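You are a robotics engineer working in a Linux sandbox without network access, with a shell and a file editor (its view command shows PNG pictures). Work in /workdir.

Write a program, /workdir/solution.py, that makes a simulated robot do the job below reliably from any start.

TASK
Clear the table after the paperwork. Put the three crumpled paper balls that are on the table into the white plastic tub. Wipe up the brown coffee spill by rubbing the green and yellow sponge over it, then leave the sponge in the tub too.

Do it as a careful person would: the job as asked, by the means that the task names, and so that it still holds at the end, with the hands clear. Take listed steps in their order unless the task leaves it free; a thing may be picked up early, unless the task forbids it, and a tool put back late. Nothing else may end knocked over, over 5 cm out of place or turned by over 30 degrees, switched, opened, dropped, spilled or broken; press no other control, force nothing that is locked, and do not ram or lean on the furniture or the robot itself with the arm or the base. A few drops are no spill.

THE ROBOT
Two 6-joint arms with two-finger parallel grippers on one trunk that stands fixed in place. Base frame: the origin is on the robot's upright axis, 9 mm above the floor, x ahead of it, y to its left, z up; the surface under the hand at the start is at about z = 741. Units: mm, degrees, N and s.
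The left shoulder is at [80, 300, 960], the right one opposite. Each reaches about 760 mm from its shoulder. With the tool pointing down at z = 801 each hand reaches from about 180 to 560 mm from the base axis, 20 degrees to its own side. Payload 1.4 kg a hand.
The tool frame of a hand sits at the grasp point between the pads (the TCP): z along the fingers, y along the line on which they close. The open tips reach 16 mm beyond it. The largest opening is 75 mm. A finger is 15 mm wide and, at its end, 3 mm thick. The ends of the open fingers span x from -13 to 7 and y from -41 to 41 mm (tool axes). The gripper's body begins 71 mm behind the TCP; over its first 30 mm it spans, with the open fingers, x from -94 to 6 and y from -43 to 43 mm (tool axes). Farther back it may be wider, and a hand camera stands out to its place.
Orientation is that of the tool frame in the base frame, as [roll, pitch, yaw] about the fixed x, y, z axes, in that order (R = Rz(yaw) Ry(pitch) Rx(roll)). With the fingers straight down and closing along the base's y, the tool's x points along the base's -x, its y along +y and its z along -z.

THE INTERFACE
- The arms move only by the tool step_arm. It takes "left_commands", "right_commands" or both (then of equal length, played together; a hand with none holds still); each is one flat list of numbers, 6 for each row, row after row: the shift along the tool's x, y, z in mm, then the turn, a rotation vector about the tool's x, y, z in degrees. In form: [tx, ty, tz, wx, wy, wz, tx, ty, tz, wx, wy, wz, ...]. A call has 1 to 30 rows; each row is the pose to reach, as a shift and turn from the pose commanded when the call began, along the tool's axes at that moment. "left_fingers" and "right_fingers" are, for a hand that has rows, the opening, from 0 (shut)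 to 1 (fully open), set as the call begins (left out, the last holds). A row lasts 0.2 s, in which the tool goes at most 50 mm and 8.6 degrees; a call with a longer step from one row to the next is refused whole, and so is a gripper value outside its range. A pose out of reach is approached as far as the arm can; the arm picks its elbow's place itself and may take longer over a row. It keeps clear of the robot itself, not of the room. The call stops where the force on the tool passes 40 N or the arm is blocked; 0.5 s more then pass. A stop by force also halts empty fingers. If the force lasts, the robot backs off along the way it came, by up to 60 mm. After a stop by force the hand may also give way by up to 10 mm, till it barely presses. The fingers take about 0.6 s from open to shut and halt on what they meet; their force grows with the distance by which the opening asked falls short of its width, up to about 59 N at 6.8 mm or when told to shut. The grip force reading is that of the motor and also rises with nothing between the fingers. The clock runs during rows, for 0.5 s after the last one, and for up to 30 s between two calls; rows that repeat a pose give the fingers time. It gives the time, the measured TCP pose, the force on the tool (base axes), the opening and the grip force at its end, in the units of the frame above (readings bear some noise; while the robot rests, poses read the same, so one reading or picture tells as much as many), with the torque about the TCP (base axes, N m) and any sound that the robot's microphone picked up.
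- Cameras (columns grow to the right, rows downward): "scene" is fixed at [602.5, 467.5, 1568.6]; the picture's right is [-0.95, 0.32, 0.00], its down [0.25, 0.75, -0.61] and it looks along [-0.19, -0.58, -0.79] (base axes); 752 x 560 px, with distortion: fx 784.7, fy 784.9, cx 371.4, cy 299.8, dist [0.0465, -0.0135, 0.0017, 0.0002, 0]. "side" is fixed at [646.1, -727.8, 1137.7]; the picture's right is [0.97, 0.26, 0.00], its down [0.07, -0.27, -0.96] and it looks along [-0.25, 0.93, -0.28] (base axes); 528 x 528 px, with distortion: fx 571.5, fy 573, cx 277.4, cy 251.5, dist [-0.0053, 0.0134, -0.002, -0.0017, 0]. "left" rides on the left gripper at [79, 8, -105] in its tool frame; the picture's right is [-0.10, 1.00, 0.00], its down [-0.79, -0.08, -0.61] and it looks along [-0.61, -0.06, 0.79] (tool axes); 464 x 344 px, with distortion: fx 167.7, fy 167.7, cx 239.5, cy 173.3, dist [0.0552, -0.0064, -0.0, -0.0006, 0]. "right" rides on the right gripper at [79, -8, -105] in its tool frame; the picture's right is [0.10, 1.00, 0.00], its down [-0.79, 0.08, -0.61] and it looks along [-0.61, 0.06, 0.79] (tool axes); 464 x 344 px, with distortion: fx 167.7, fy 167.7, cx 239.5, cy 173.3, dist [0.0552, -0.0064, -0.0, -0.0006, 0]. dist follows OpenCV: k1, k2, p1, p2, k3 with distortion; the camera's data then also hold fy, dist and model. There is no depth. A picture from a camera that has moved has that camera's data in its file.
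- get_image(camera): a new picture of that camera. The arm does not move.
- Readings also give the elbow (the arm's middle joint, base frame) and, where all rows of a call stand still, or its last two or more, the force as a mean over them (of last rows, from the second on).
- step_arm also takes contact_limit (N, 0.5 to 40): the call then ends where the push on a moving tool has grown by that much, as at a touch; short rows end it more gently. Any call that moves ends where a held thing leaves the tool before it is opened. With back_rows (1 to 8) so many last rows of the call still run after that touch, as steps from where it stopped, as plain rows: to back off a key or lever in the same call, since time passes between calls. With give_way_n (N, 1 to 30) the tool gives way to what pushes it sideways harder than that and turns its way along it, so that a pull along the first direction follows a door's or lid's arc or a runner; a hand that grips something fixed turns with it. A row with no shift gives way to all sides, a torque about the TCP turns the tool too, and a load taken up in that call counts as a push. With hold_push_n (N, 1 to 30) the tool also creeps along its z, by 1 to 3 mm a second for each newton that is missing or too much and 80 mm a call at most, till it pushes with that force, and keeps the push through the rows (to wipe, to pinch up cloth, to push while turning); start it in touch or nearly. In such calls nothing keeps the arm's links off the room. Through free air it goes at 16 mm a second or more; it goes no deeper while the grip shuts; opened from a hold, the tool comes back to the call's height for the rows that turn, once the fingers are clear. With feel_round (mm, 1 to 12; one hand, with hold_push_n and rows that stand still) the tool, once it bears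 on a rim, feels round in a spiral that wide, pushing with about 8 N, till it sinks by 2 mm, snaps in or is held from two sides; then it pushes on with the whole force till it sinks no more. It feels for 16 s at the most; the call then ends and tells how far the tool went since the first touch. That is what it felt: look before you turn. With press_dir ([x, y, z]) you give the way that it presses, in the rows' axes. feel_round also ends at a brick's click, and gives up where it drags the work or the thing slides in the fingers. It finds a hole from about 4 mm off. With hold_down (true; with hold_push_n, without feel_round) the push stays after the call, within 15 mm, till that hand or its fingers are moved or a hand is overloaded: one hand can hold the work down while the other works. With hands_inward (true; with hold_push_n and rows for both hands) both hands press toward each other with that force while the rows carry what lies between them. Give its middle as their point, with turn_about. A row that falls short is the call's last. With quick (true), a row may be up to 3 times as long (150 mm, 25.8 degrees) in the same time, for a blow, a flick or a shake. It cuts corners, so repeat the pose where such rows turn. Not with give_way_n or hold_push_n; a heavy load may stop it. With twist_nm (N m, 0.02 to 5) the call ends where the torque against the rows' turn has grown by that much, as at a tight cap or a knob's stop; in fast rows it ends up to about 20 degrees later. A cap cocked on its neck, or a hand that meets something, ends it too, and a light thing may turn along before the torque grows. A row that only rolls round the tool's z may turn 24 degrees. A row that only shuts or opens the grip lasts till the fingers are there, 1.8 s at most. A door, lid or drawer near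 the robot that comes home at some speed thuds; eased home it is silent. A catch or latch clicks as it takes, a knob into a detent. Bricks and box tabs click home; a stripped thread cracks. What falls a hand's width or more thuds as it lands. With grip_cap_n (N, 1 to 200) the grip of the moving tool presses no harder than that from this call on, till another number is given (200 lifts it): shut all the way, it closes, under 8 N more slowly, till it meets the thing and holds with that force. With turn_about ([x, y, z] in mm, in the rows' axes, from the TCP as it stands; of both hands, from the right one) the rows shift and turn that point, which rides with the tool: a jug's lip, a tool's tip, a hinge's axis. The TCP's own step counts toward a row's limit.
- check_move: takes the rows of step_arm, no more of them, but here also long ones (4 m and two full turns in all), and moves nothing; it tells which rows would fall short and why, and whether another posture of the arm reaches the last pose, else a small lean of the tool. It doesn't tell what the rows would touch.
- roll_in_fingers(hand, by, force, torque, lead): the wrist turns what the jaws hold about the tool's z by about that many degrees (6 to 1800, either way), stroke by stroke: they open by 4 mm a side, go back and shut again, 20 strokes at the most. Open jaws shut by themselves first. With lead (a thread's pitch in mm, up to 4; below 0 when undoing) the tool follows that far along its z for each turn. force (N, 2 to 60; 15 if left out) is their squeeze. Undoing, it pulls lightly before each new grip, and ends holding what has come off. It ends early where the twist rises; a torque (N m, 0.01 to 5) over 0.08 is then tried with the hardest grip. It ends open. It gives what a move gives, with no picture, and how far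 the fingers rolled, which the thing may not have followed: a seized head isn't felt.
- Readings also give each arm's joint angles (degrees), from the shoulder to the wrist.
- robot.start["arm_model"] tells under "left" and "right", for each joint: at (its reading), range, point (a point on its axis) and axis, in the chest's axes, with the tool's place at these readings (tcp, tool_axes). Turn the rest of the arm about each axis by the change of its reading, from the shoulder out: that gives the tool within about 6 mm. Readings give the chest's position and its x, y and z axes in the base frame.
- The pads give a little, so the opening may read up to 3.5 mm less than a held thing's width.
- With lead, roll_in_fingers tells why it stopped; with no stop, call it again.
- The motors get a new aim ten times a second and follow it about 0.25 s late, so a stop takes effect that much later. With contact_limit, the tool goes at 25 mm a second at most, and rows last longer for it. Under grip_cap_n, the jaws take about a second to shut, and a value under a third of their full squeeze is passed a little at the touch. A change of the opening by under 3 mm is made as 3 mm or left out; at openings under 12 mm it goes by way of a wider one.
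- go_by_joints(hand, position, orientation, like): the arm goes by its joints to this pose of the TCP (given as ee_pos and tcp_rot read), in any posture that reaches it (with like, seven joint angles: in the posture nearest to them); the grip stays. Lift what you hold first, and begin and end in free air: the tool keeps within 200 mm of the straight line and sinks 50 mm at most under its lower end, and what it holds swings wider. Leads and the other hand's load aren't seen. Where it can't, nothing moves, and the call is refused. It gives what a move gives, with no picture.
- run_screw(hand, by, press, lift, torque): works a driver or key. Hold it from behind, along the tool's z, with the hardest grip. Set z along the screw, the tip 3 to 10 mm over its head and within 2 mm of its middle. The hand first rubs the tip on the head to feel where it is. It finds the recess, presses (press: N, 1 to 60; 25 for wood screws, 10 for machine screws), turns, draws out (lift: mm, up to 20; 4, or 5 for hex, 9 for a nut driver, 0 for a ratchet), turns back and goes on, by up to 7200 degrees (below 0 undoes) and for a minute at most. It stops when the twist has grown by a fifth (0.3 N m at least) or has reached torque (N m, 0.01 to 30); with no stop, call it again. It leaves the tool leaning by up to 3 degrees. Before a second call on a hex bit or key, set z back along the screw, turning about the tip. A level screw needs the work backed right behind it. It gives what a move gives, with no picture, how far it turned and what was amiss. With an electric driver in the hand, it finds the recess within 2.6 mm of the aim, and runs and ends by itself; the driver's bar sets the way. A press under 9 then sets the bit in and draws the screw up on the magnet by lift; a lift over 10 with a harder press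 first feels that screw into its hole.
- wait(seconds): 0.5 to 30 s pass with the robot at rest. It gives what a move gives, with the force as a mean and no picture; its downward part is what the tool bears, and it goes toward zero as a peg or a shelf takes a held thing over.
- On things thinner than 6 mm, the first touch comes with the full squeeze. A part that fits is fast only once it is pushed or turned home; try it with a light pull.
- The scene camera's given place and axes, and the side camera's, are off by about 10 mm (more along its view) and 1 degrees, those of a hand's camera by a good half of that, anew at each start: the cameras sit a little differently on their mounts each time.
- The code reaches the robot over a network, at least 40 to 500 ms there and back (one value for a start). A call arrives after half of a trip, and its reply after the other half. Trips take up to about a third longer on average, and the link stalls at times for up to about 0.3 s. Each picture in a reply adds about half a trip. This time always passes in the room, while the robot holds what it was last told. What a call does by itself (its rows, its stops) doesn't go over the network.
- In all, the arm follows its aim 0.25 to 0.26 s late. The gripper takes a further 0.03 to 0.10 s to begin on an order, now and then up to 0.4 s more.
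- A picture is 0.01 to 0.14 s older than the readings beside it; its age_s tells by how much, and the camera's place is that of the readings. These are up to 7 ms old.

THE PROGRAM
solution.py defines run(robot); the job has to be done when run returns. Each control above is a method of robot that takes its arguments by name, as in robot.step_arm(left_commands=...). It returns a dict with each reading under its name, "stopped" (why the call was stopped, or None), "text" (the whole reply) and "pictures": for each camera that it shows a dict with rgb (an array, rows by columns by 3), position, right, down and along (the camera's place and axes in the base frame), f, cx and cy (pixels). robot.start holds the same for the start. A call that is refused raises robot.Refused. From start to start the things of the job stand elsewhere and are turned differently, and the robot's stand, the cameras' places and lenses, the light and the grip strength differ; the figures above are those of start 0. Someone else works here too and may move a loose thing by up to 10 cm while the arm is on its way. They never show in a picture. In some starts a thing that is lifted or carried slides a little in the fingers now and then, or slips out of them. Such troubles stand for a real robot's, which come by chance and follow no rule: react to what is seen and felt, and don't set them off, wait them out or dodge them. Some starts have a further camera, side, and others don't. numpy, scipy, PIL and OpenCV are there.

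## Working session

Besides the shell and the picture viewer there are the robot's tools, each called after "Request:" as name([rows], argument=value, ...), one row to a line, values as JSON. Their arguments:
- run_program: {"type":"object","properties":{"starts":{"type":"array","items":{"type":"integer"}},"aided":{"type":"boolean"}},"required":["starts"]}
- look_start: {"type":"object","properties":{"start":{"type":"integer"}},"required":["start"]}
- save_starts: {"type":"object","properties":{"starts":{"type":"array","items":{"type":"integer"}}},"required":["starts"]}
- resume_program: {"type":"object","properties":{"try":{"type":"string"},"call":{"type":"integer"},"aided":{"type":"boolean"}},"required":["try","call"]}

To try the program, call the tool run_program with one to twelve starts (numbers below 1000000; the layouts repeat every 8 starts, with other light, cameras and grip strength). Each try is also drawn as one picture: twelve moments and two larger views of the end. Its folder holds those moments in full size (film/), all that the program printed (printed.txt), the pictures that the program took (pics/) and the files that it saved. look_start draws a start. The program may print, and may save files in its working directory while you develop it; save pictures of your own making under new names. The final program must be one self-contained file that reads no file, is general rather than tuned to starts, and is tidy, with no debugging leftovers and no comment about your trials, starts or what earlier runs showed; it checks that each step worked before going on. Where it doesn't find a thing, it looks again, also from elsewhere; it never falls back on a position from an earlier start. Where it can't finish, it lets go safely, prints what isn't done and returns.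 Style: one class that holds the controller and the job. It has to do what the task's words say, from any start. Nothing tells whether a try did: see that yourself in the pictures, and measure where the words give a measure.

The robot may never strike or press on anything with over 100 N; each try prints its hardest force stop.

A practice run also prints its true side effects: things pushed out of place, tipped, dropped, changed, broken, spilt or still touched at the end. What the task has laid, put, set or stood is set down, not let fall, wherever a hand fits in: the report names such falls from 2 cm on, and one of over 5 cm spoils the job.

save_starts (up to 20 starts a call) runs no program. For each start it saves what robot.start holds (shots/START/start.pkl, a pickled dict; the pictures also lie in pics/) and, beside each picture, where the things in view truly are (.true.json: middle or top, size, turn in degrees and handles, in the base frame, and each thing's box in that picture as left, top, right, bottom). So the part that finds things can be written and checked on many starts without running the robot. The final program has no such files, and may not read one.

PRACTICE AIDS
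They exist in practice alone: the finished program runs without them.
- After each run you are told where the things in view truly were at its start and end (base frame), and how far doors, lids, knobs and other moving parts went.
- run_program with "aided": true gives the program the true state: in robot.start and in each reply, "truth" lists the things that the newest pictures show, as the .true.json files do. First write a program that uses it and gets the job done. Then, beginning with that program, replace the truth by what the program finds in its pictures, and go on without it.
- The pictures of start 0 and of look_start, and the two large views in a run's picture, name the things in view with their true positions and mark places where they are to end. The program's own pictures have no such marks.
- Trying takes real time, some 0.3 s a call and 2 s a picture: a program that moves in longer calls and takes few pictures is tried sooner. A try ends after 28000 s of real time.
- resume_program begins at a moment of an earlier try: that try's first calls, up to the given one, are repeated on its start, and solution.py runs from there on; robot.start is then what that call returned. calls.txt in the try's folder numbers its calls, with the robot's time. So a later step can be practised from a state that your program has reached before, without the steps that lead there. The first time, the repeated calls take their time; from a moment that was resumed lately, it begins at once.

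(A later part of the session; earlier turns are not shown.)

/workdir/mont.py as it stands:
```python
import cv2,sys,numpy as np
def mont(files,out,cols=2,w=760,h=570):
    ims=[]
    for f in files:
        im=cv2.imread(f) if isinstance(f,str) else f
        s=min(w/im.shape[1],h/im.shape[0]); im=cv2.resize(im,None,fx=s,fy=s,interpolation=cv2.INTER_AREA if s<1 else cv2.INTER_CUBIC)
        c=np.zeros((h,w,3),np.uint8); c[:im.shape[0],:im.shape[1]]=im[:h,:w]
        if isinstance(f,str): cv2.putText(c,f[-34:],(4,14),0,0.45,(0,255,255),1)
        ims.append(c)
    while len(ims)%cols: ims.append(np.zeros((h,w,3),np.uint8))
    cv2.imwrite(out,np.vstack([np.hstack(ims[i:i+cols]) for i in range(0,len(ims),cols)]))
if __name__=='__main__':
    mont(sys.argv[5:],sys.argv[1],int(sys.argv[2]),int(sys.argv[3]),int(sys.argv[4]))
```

View /workdir/runs/018_start3004/film.png

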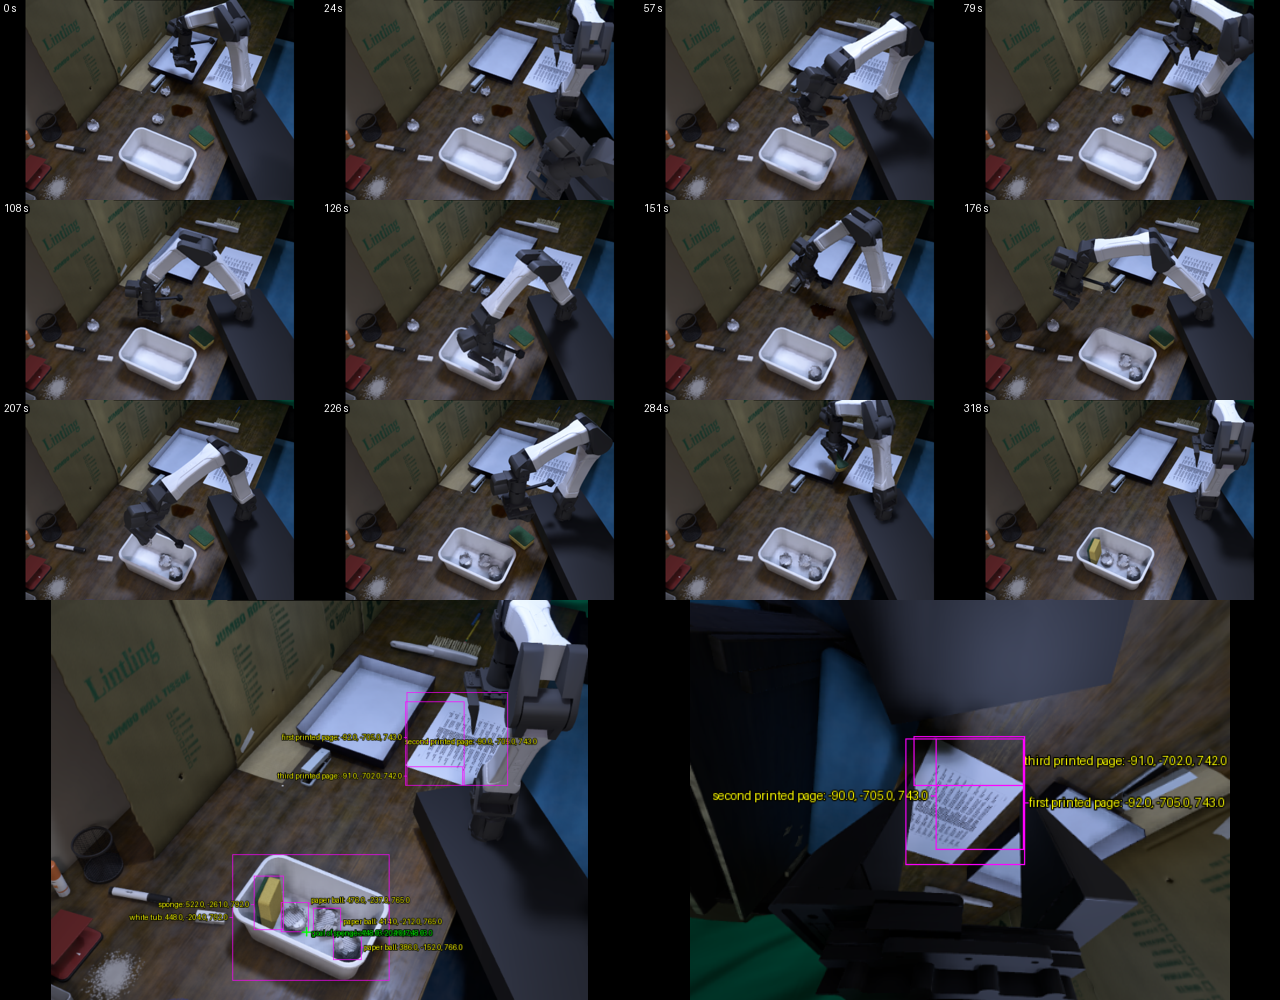

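```bash
cd /workdir && cat > t42.py <<'E'
# before/after crops of the spill in the scene camera
import sys,glob,cv2,numpy as np
rows=[]
for r in sorted(glob.glob('runs/'+sys.argv[1]+'*')):
    a=cv2.imread(sorted(glob.glob(r+'/pics/*_scene.png'))[1]);b=cv2.imread(sorted(glob.glob(r+'/film/*.png'))[-1]);c=cv2.imread(sorted(glob.glob(r+'/pics/*_scene.png'))[-1])
    b=cv2.resize(b,a.shape[1::-1])
    L=np.log(cv2.GaussianBlur(a.astype(np.float32),(0,0),1)+6);s=np.minimum(L[...,2]-L[...,1],L[...,1]-L[...,0]+.2)
    s=cv2.GaussianBlur(s,(0,0),7)-cv2.GaussianBlur(s,(0,0),25);s[:60]=s[-60:]=0;s[:,:150]=s[:,-60:]=0
    y,x=np.unravel_index(s.argmax(),s.shape)
    t=[cv2.resize((255*(im[y-50:y+50,x-60:x+60]/255.)**.5).astype(np.uint8),None,fx=3,fy=3,interpolation=cv2.INTER_CUBIC) for im in (a,b)]
    cv2.putText(t[0],r[-4:],(4,18),0,.6,(0,255,255),1);rows.append(np.vstack(t))
while len(rows)%5: rows.append(0*rows[0])
cv2.imwrite('v/a.png',np.vstack([np.hstack(rows[i:i+5]) for i in range(0,len(rows),5)]))
E
python t42.py 018
```

```text
(no output)
```

View /workdir/v/a.png

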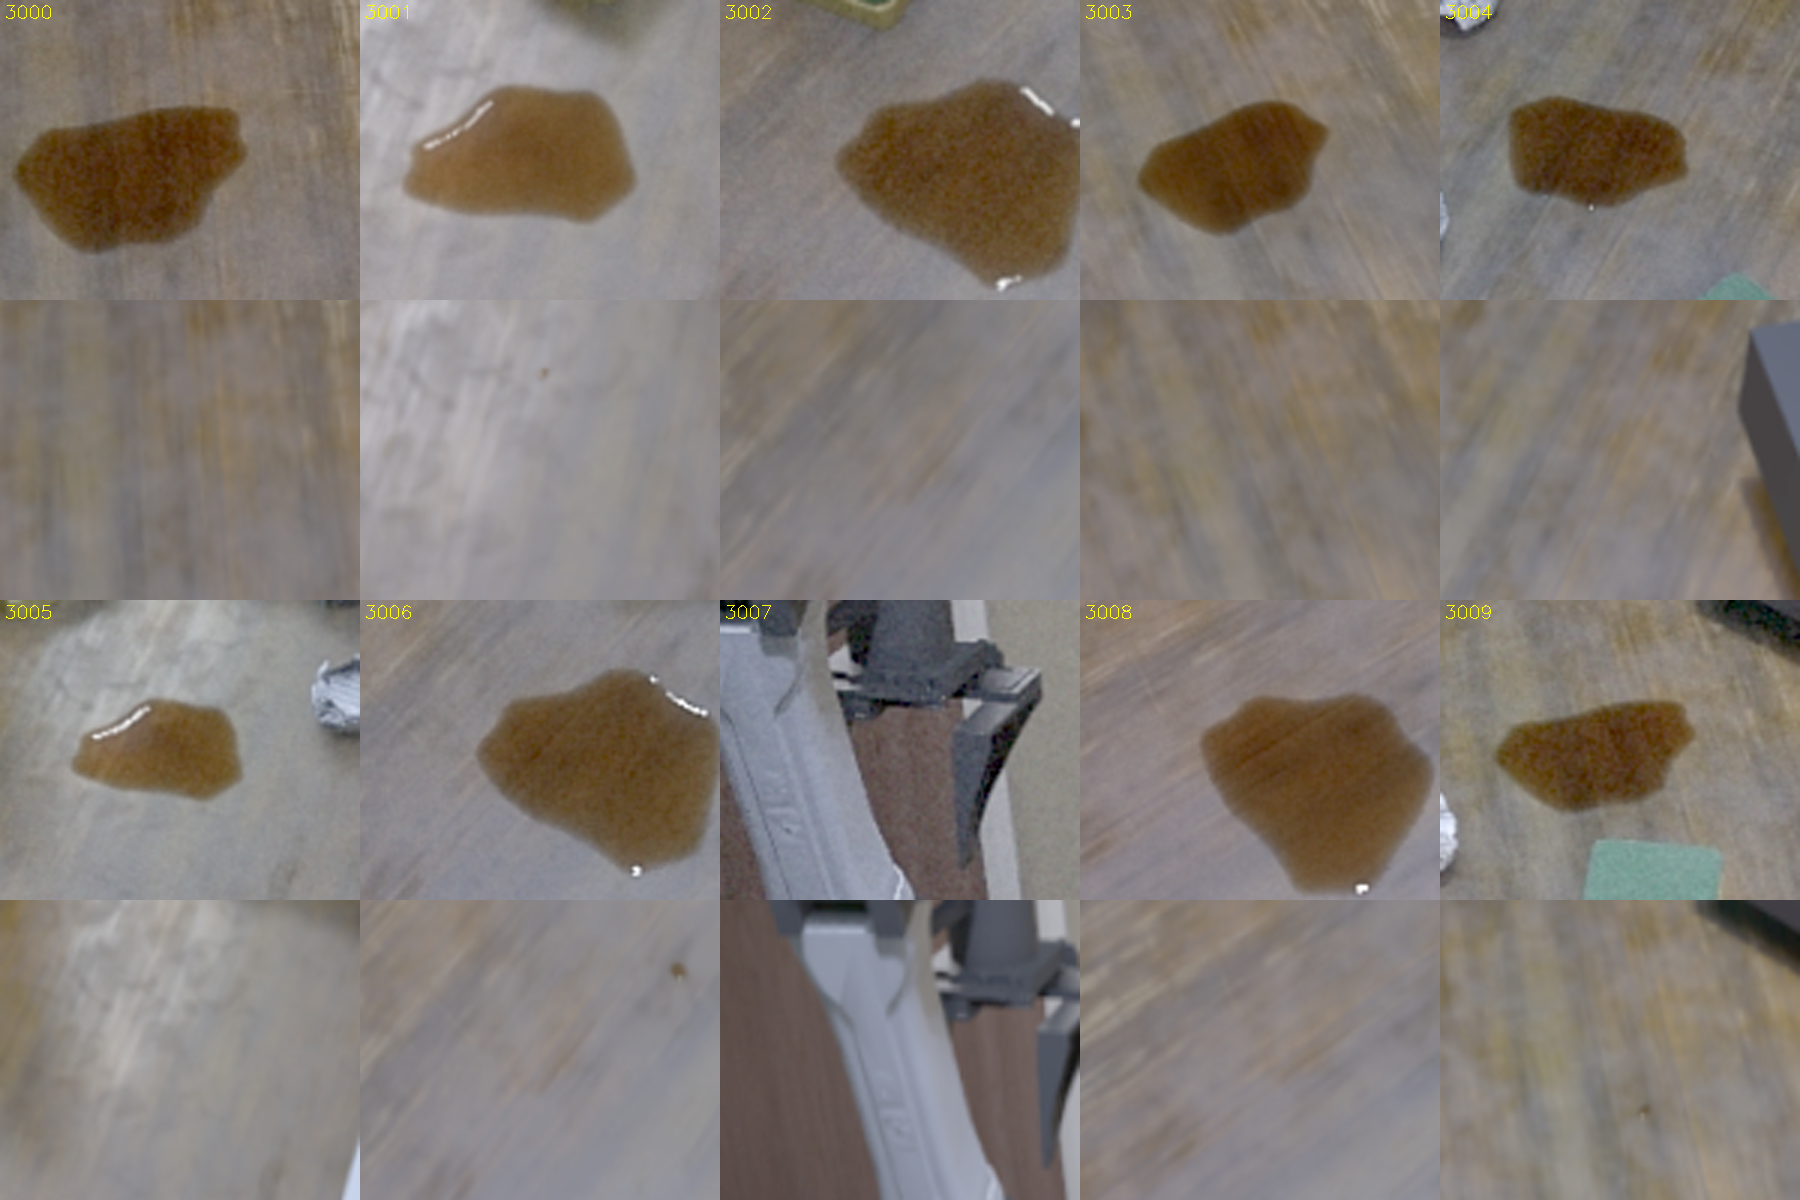

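```bash
cd /workdir && for r in runs/018_*; do echo -n "${r: -4} "; ls $r/pics/*.png | xargs -n1 basename | grep -v '^000' | sed 's/.png//; s/_left/L/; s/_right/R/; s/[0-9]*_scene/s/; s/[0-9]*_side/d/' | tail -n +14 | tr '\n' ' ' | sed 's/ s/s/g'; echo; done
f=""; for s in 3007 3002 3006; do f="$f $(ls runs/018_start$s/pics/*scene.png | sed -n 2p)"; done; for s in 3007 3002 3006; do f="$f $(ls runs/018_start$s/film/*.png | tail -1)"; done; python mont.py v/a.png 3 620 462 $f
```

```text
3000 042R 048Rs 052R 064Rs 067Rs 078Rs 082R 093Rs 096Rs 107Rs 111R 125Rss d 135L 137L 139L 144R 146R 148R 155Ls 159L 162Ls 166L 176Ls 179Ls 188Ls 194Rs 198R 219R 221R 223Rs 226Rs 238Ls 
3001 042R 048Rs 053R 064Rs 067Rs 078Rs 082R 093Rs 096Rs 106Rs 110R 121Rs 124Rs 134Rs 137Rs 141R 159Rs 163R 185R 187R 197Rs 201R 211Rs 214Rs 223Rs 
3002 042R 049Ls 053L 065Ls 068Ls 082Rs 086R 097Rs 100Rs 113Ls 117L 127Ls 130Ls 140Ls 147Rs 151R 173R 175R 189Ls 193L 203Ls 206Ls 215Ls 
3003 043R 049Rs 053R 065Rs 068Rs 079Rs 083R 094Rs 097Rs 111Ls 115L 125Ls 128Ls 138Ls 141Ls 152Ls 159Rs 163R 185R 187R 189Rs 192Rs 204Ls 207Ls 218Ls 
3004 042R 048Rs 052R 064Rs 067Rs 078Rs 082R 093Rs 096Rs 106Rs 110R 121Rs 124Rs 134Rs 137Rs 141R 164R 166R 168Rs 171Rs 180Rs 
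3005 042R 049Ls 054L 057Ls 061L 073Ls 076Ls 089Rs 093R 104Rs 107Rs 120Ls 124L 134Ls 137Ls 147Ls 154Rs 158R 180R 182R 184Rs 187Rs 199Ls 
3006 042R 048Ls 053L 065Ls 068Ls 079Ls 083L 094Ls 097Ls 107Ls 111L 122Ls 125Ls 135Lss d 141L 143L 145L 150R 152R 154R 159Ls 165Rs 169R 191R 193R 207Ls 211L 221Ls 224Ls 233Ls 
3007 042R 049Rs 053R 065Rs 068Rs 079Rs 083R 094Rs 097Rs 111Ls 115L 126Ls 129Ls 139Ls 146Rs 150R 153Rs 157R 179R 181R 183Rs 186Rs 198Ls 
3008 042R 048Rs 052R 064Rs 067Rs 078Rs 082R 093Rs 096Rs 107Rs 111R 125Rs 128Rs 140Ls 146Rs 150R 172R 174R 176Rs 179Rs 191Ls 
3009 043R 050Rs 054R 066Rs 069Rs 080Rs 084R 095Rs 098Rs 108Rs 112R 123Rs 126Rs 136Rs 139Rs 143R 161Rs 165R 187R 189R 191Rs 194Rs 203Rs 
```

View /workdir/v/a.png

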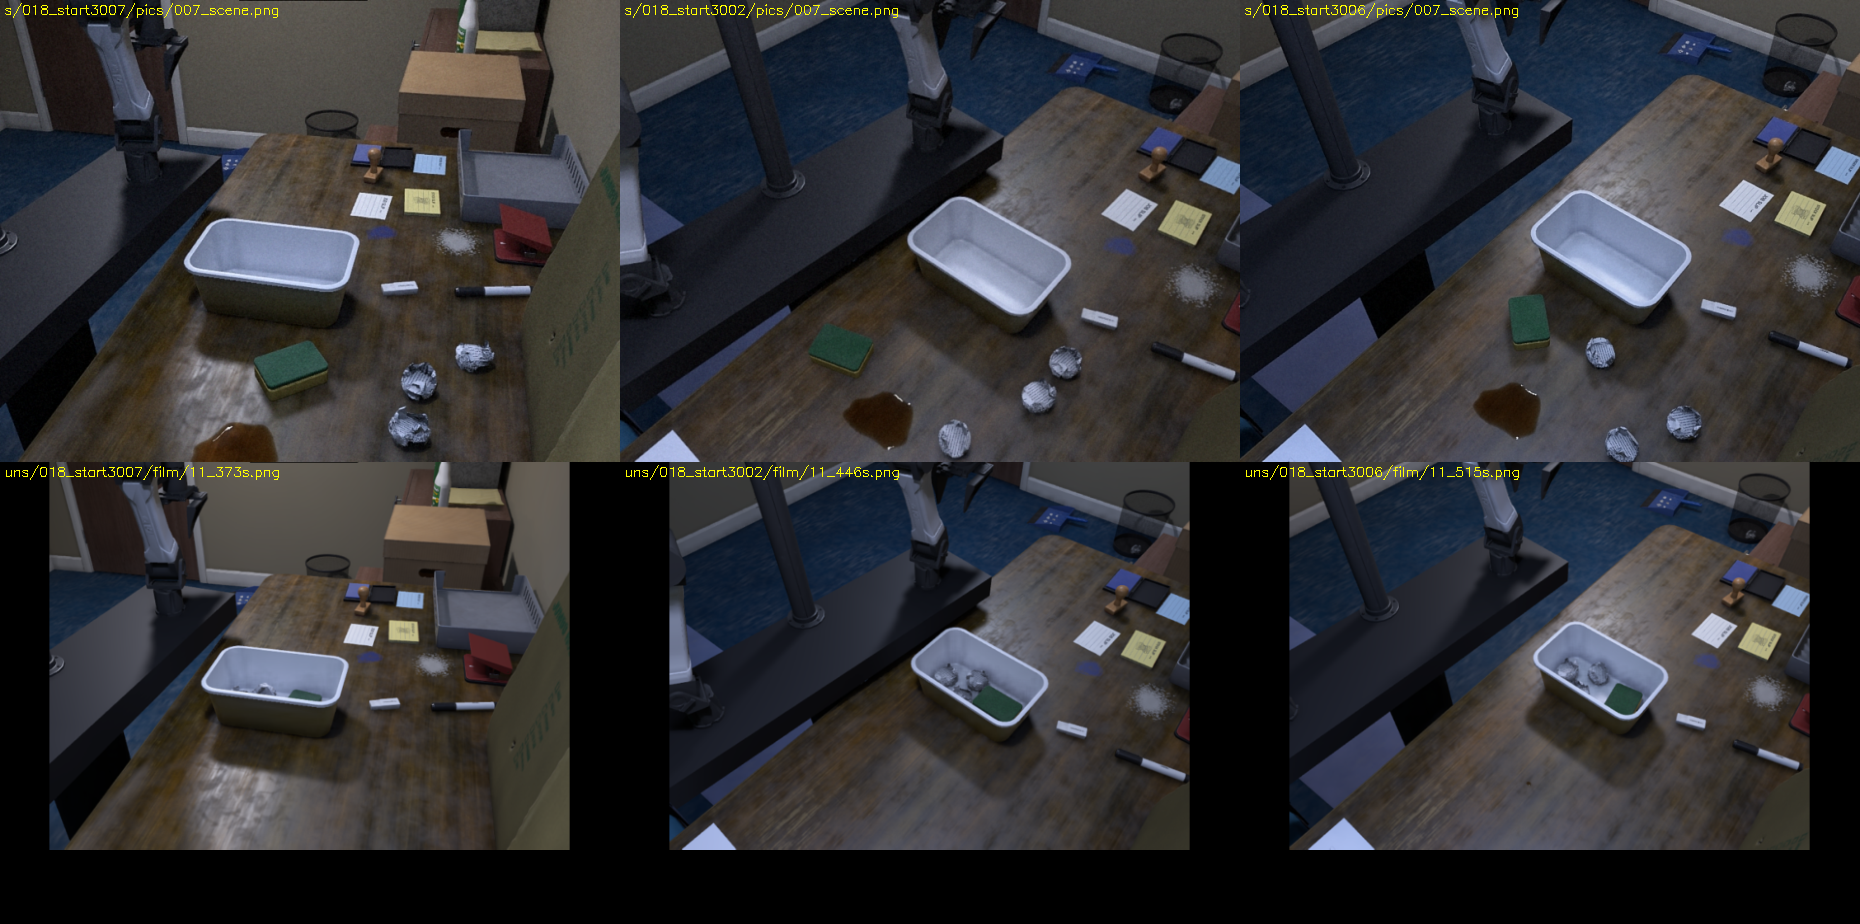

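```bash
cd /workdir && P() { echo runs/018_start$1/pics/$2.png; }; python mont.py v/a.png 4 464 344 $(P 3007 146_right) $(P 3007 179_right) $(P 3007 181_right) $(P 3006 135_left) $(P 3000 108_scene) $(P 3000 111_right) $(P 3000 125_right) $(P 3000 126_scene) $(P 3000 132_scene) $(P 3000 159_left) $(P 3000 166_left) $(P 3000 188_left); sed -n '95,112p' runs/018_start3000/calls.txt | tr '\n' ';'
```

```text
95 205.9 s step_arm;96 206.9 s step_arm;97 208.2 s step_arm;98 209.4 s step_arm;99 214.6 s step_arm;100 216.3 s step_arm;101 218.3 s step_arm;102 222.0 s step_arm;103 222.1 s get_image;104 222.1 s get_image;105 225.1 s step_arm;106 226.8 s step_arm;107 233.4 s step_arm;108 236.4 s step_arm;109 236.4 s get_image;110 236.5 s get_image;111 240.3 s step_arm;112 240.4 s get_image;
```

View /workdir/v/a.png

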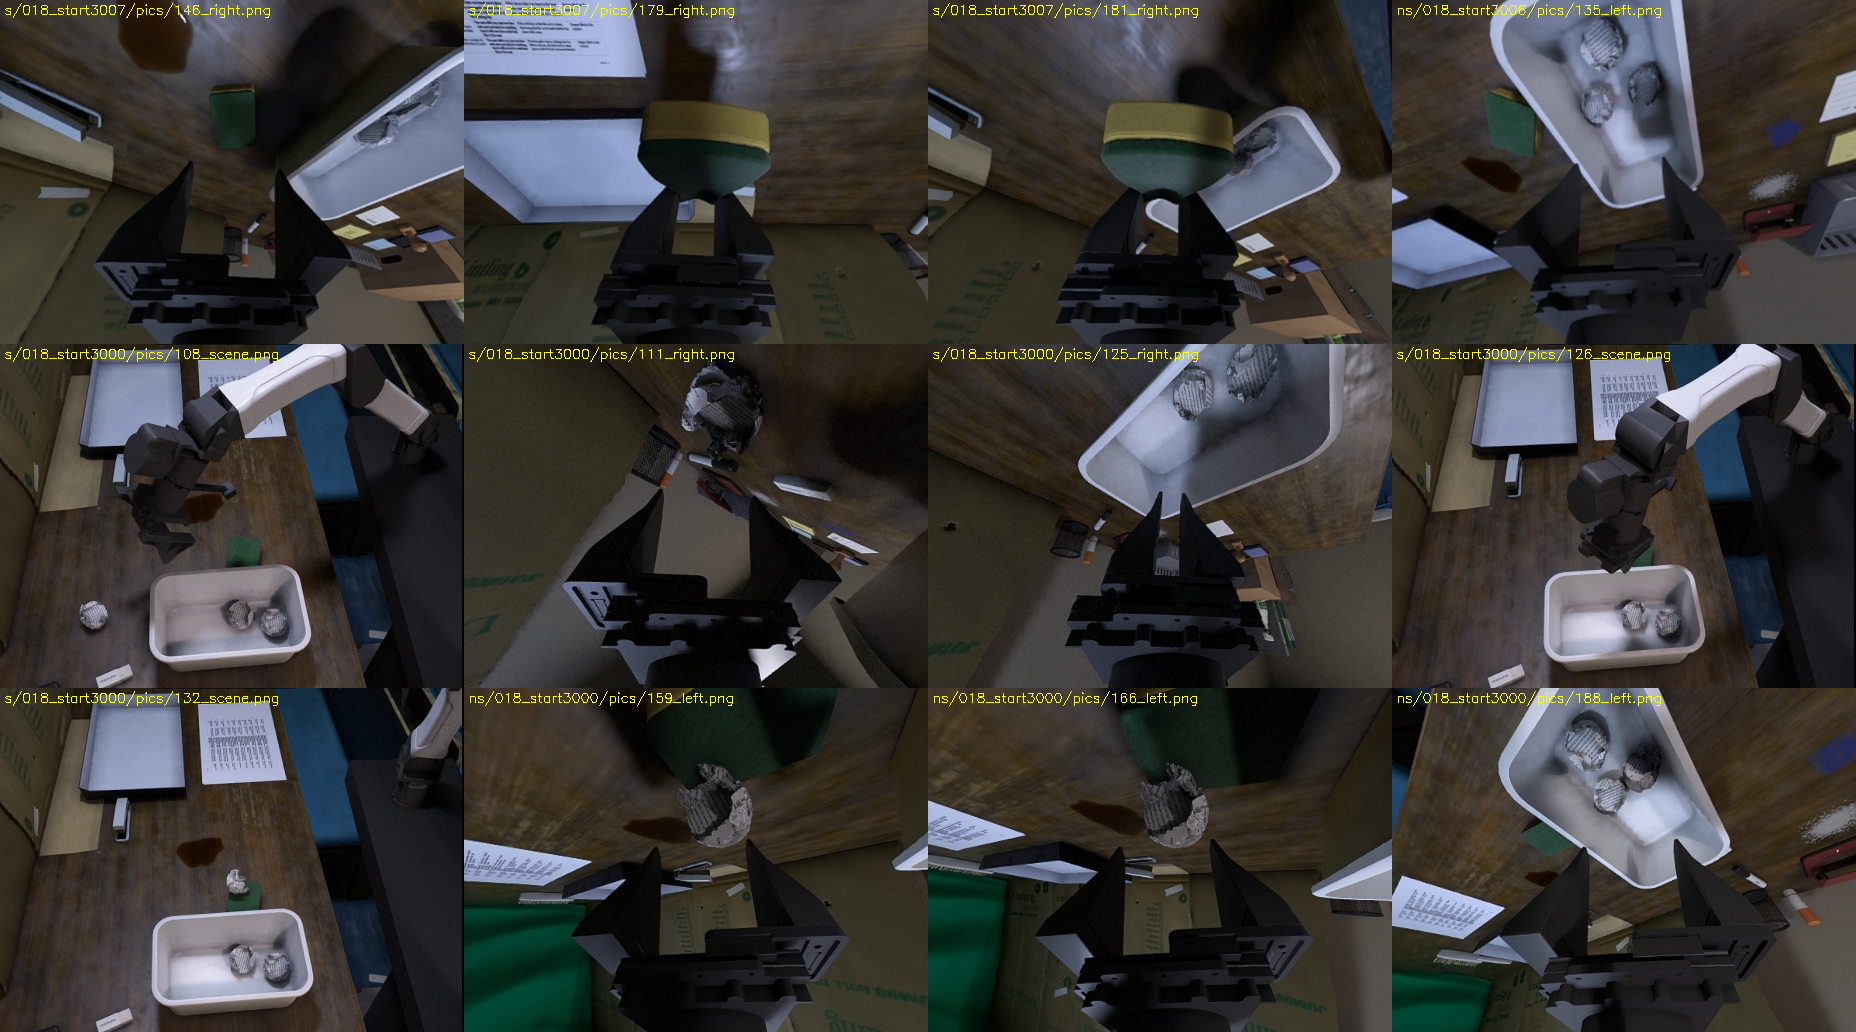

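```bash
cd /workdir && P() { echo runs/018_start3003/pics/$1.png; }; python mont.py v/a.png 4 464 344 $(P 126_scene) $(P 139_scene) $(P 153_scene) $(P 190_scene) $(P 128_left) $(P 138_left) $(P 141_left) $(P 152_left) $(P 192_right) $(P 205_scene) $(P 208_scene) $(P 219_scene); sed -n '104,135p' runs/018_start3003/calls.txt | sed 's/ s step_arm//; s/ s get_image/ img/' | tr '\n' ';'
```

```text
104 249.9 img;105 250.4 img;106 254.1;107 254.4 img;108 254.8 img;109 257.5;110 259.7;111 261.5;112 263.5;113 265.5;114 267.3;115 270.4;116 270.7 img;117 271.1 img;118 279.0;119 279.3 img;120 279.8 img;121 282.6;122 285.0;123 287.2;124 293.8;125 296.5;126 298.5;127 300.5;128 302.9;129 303.2 img;130 303.7 img;131 316.1;132 317.5;133 324.4;134 325.4;135 325.8 img;
```

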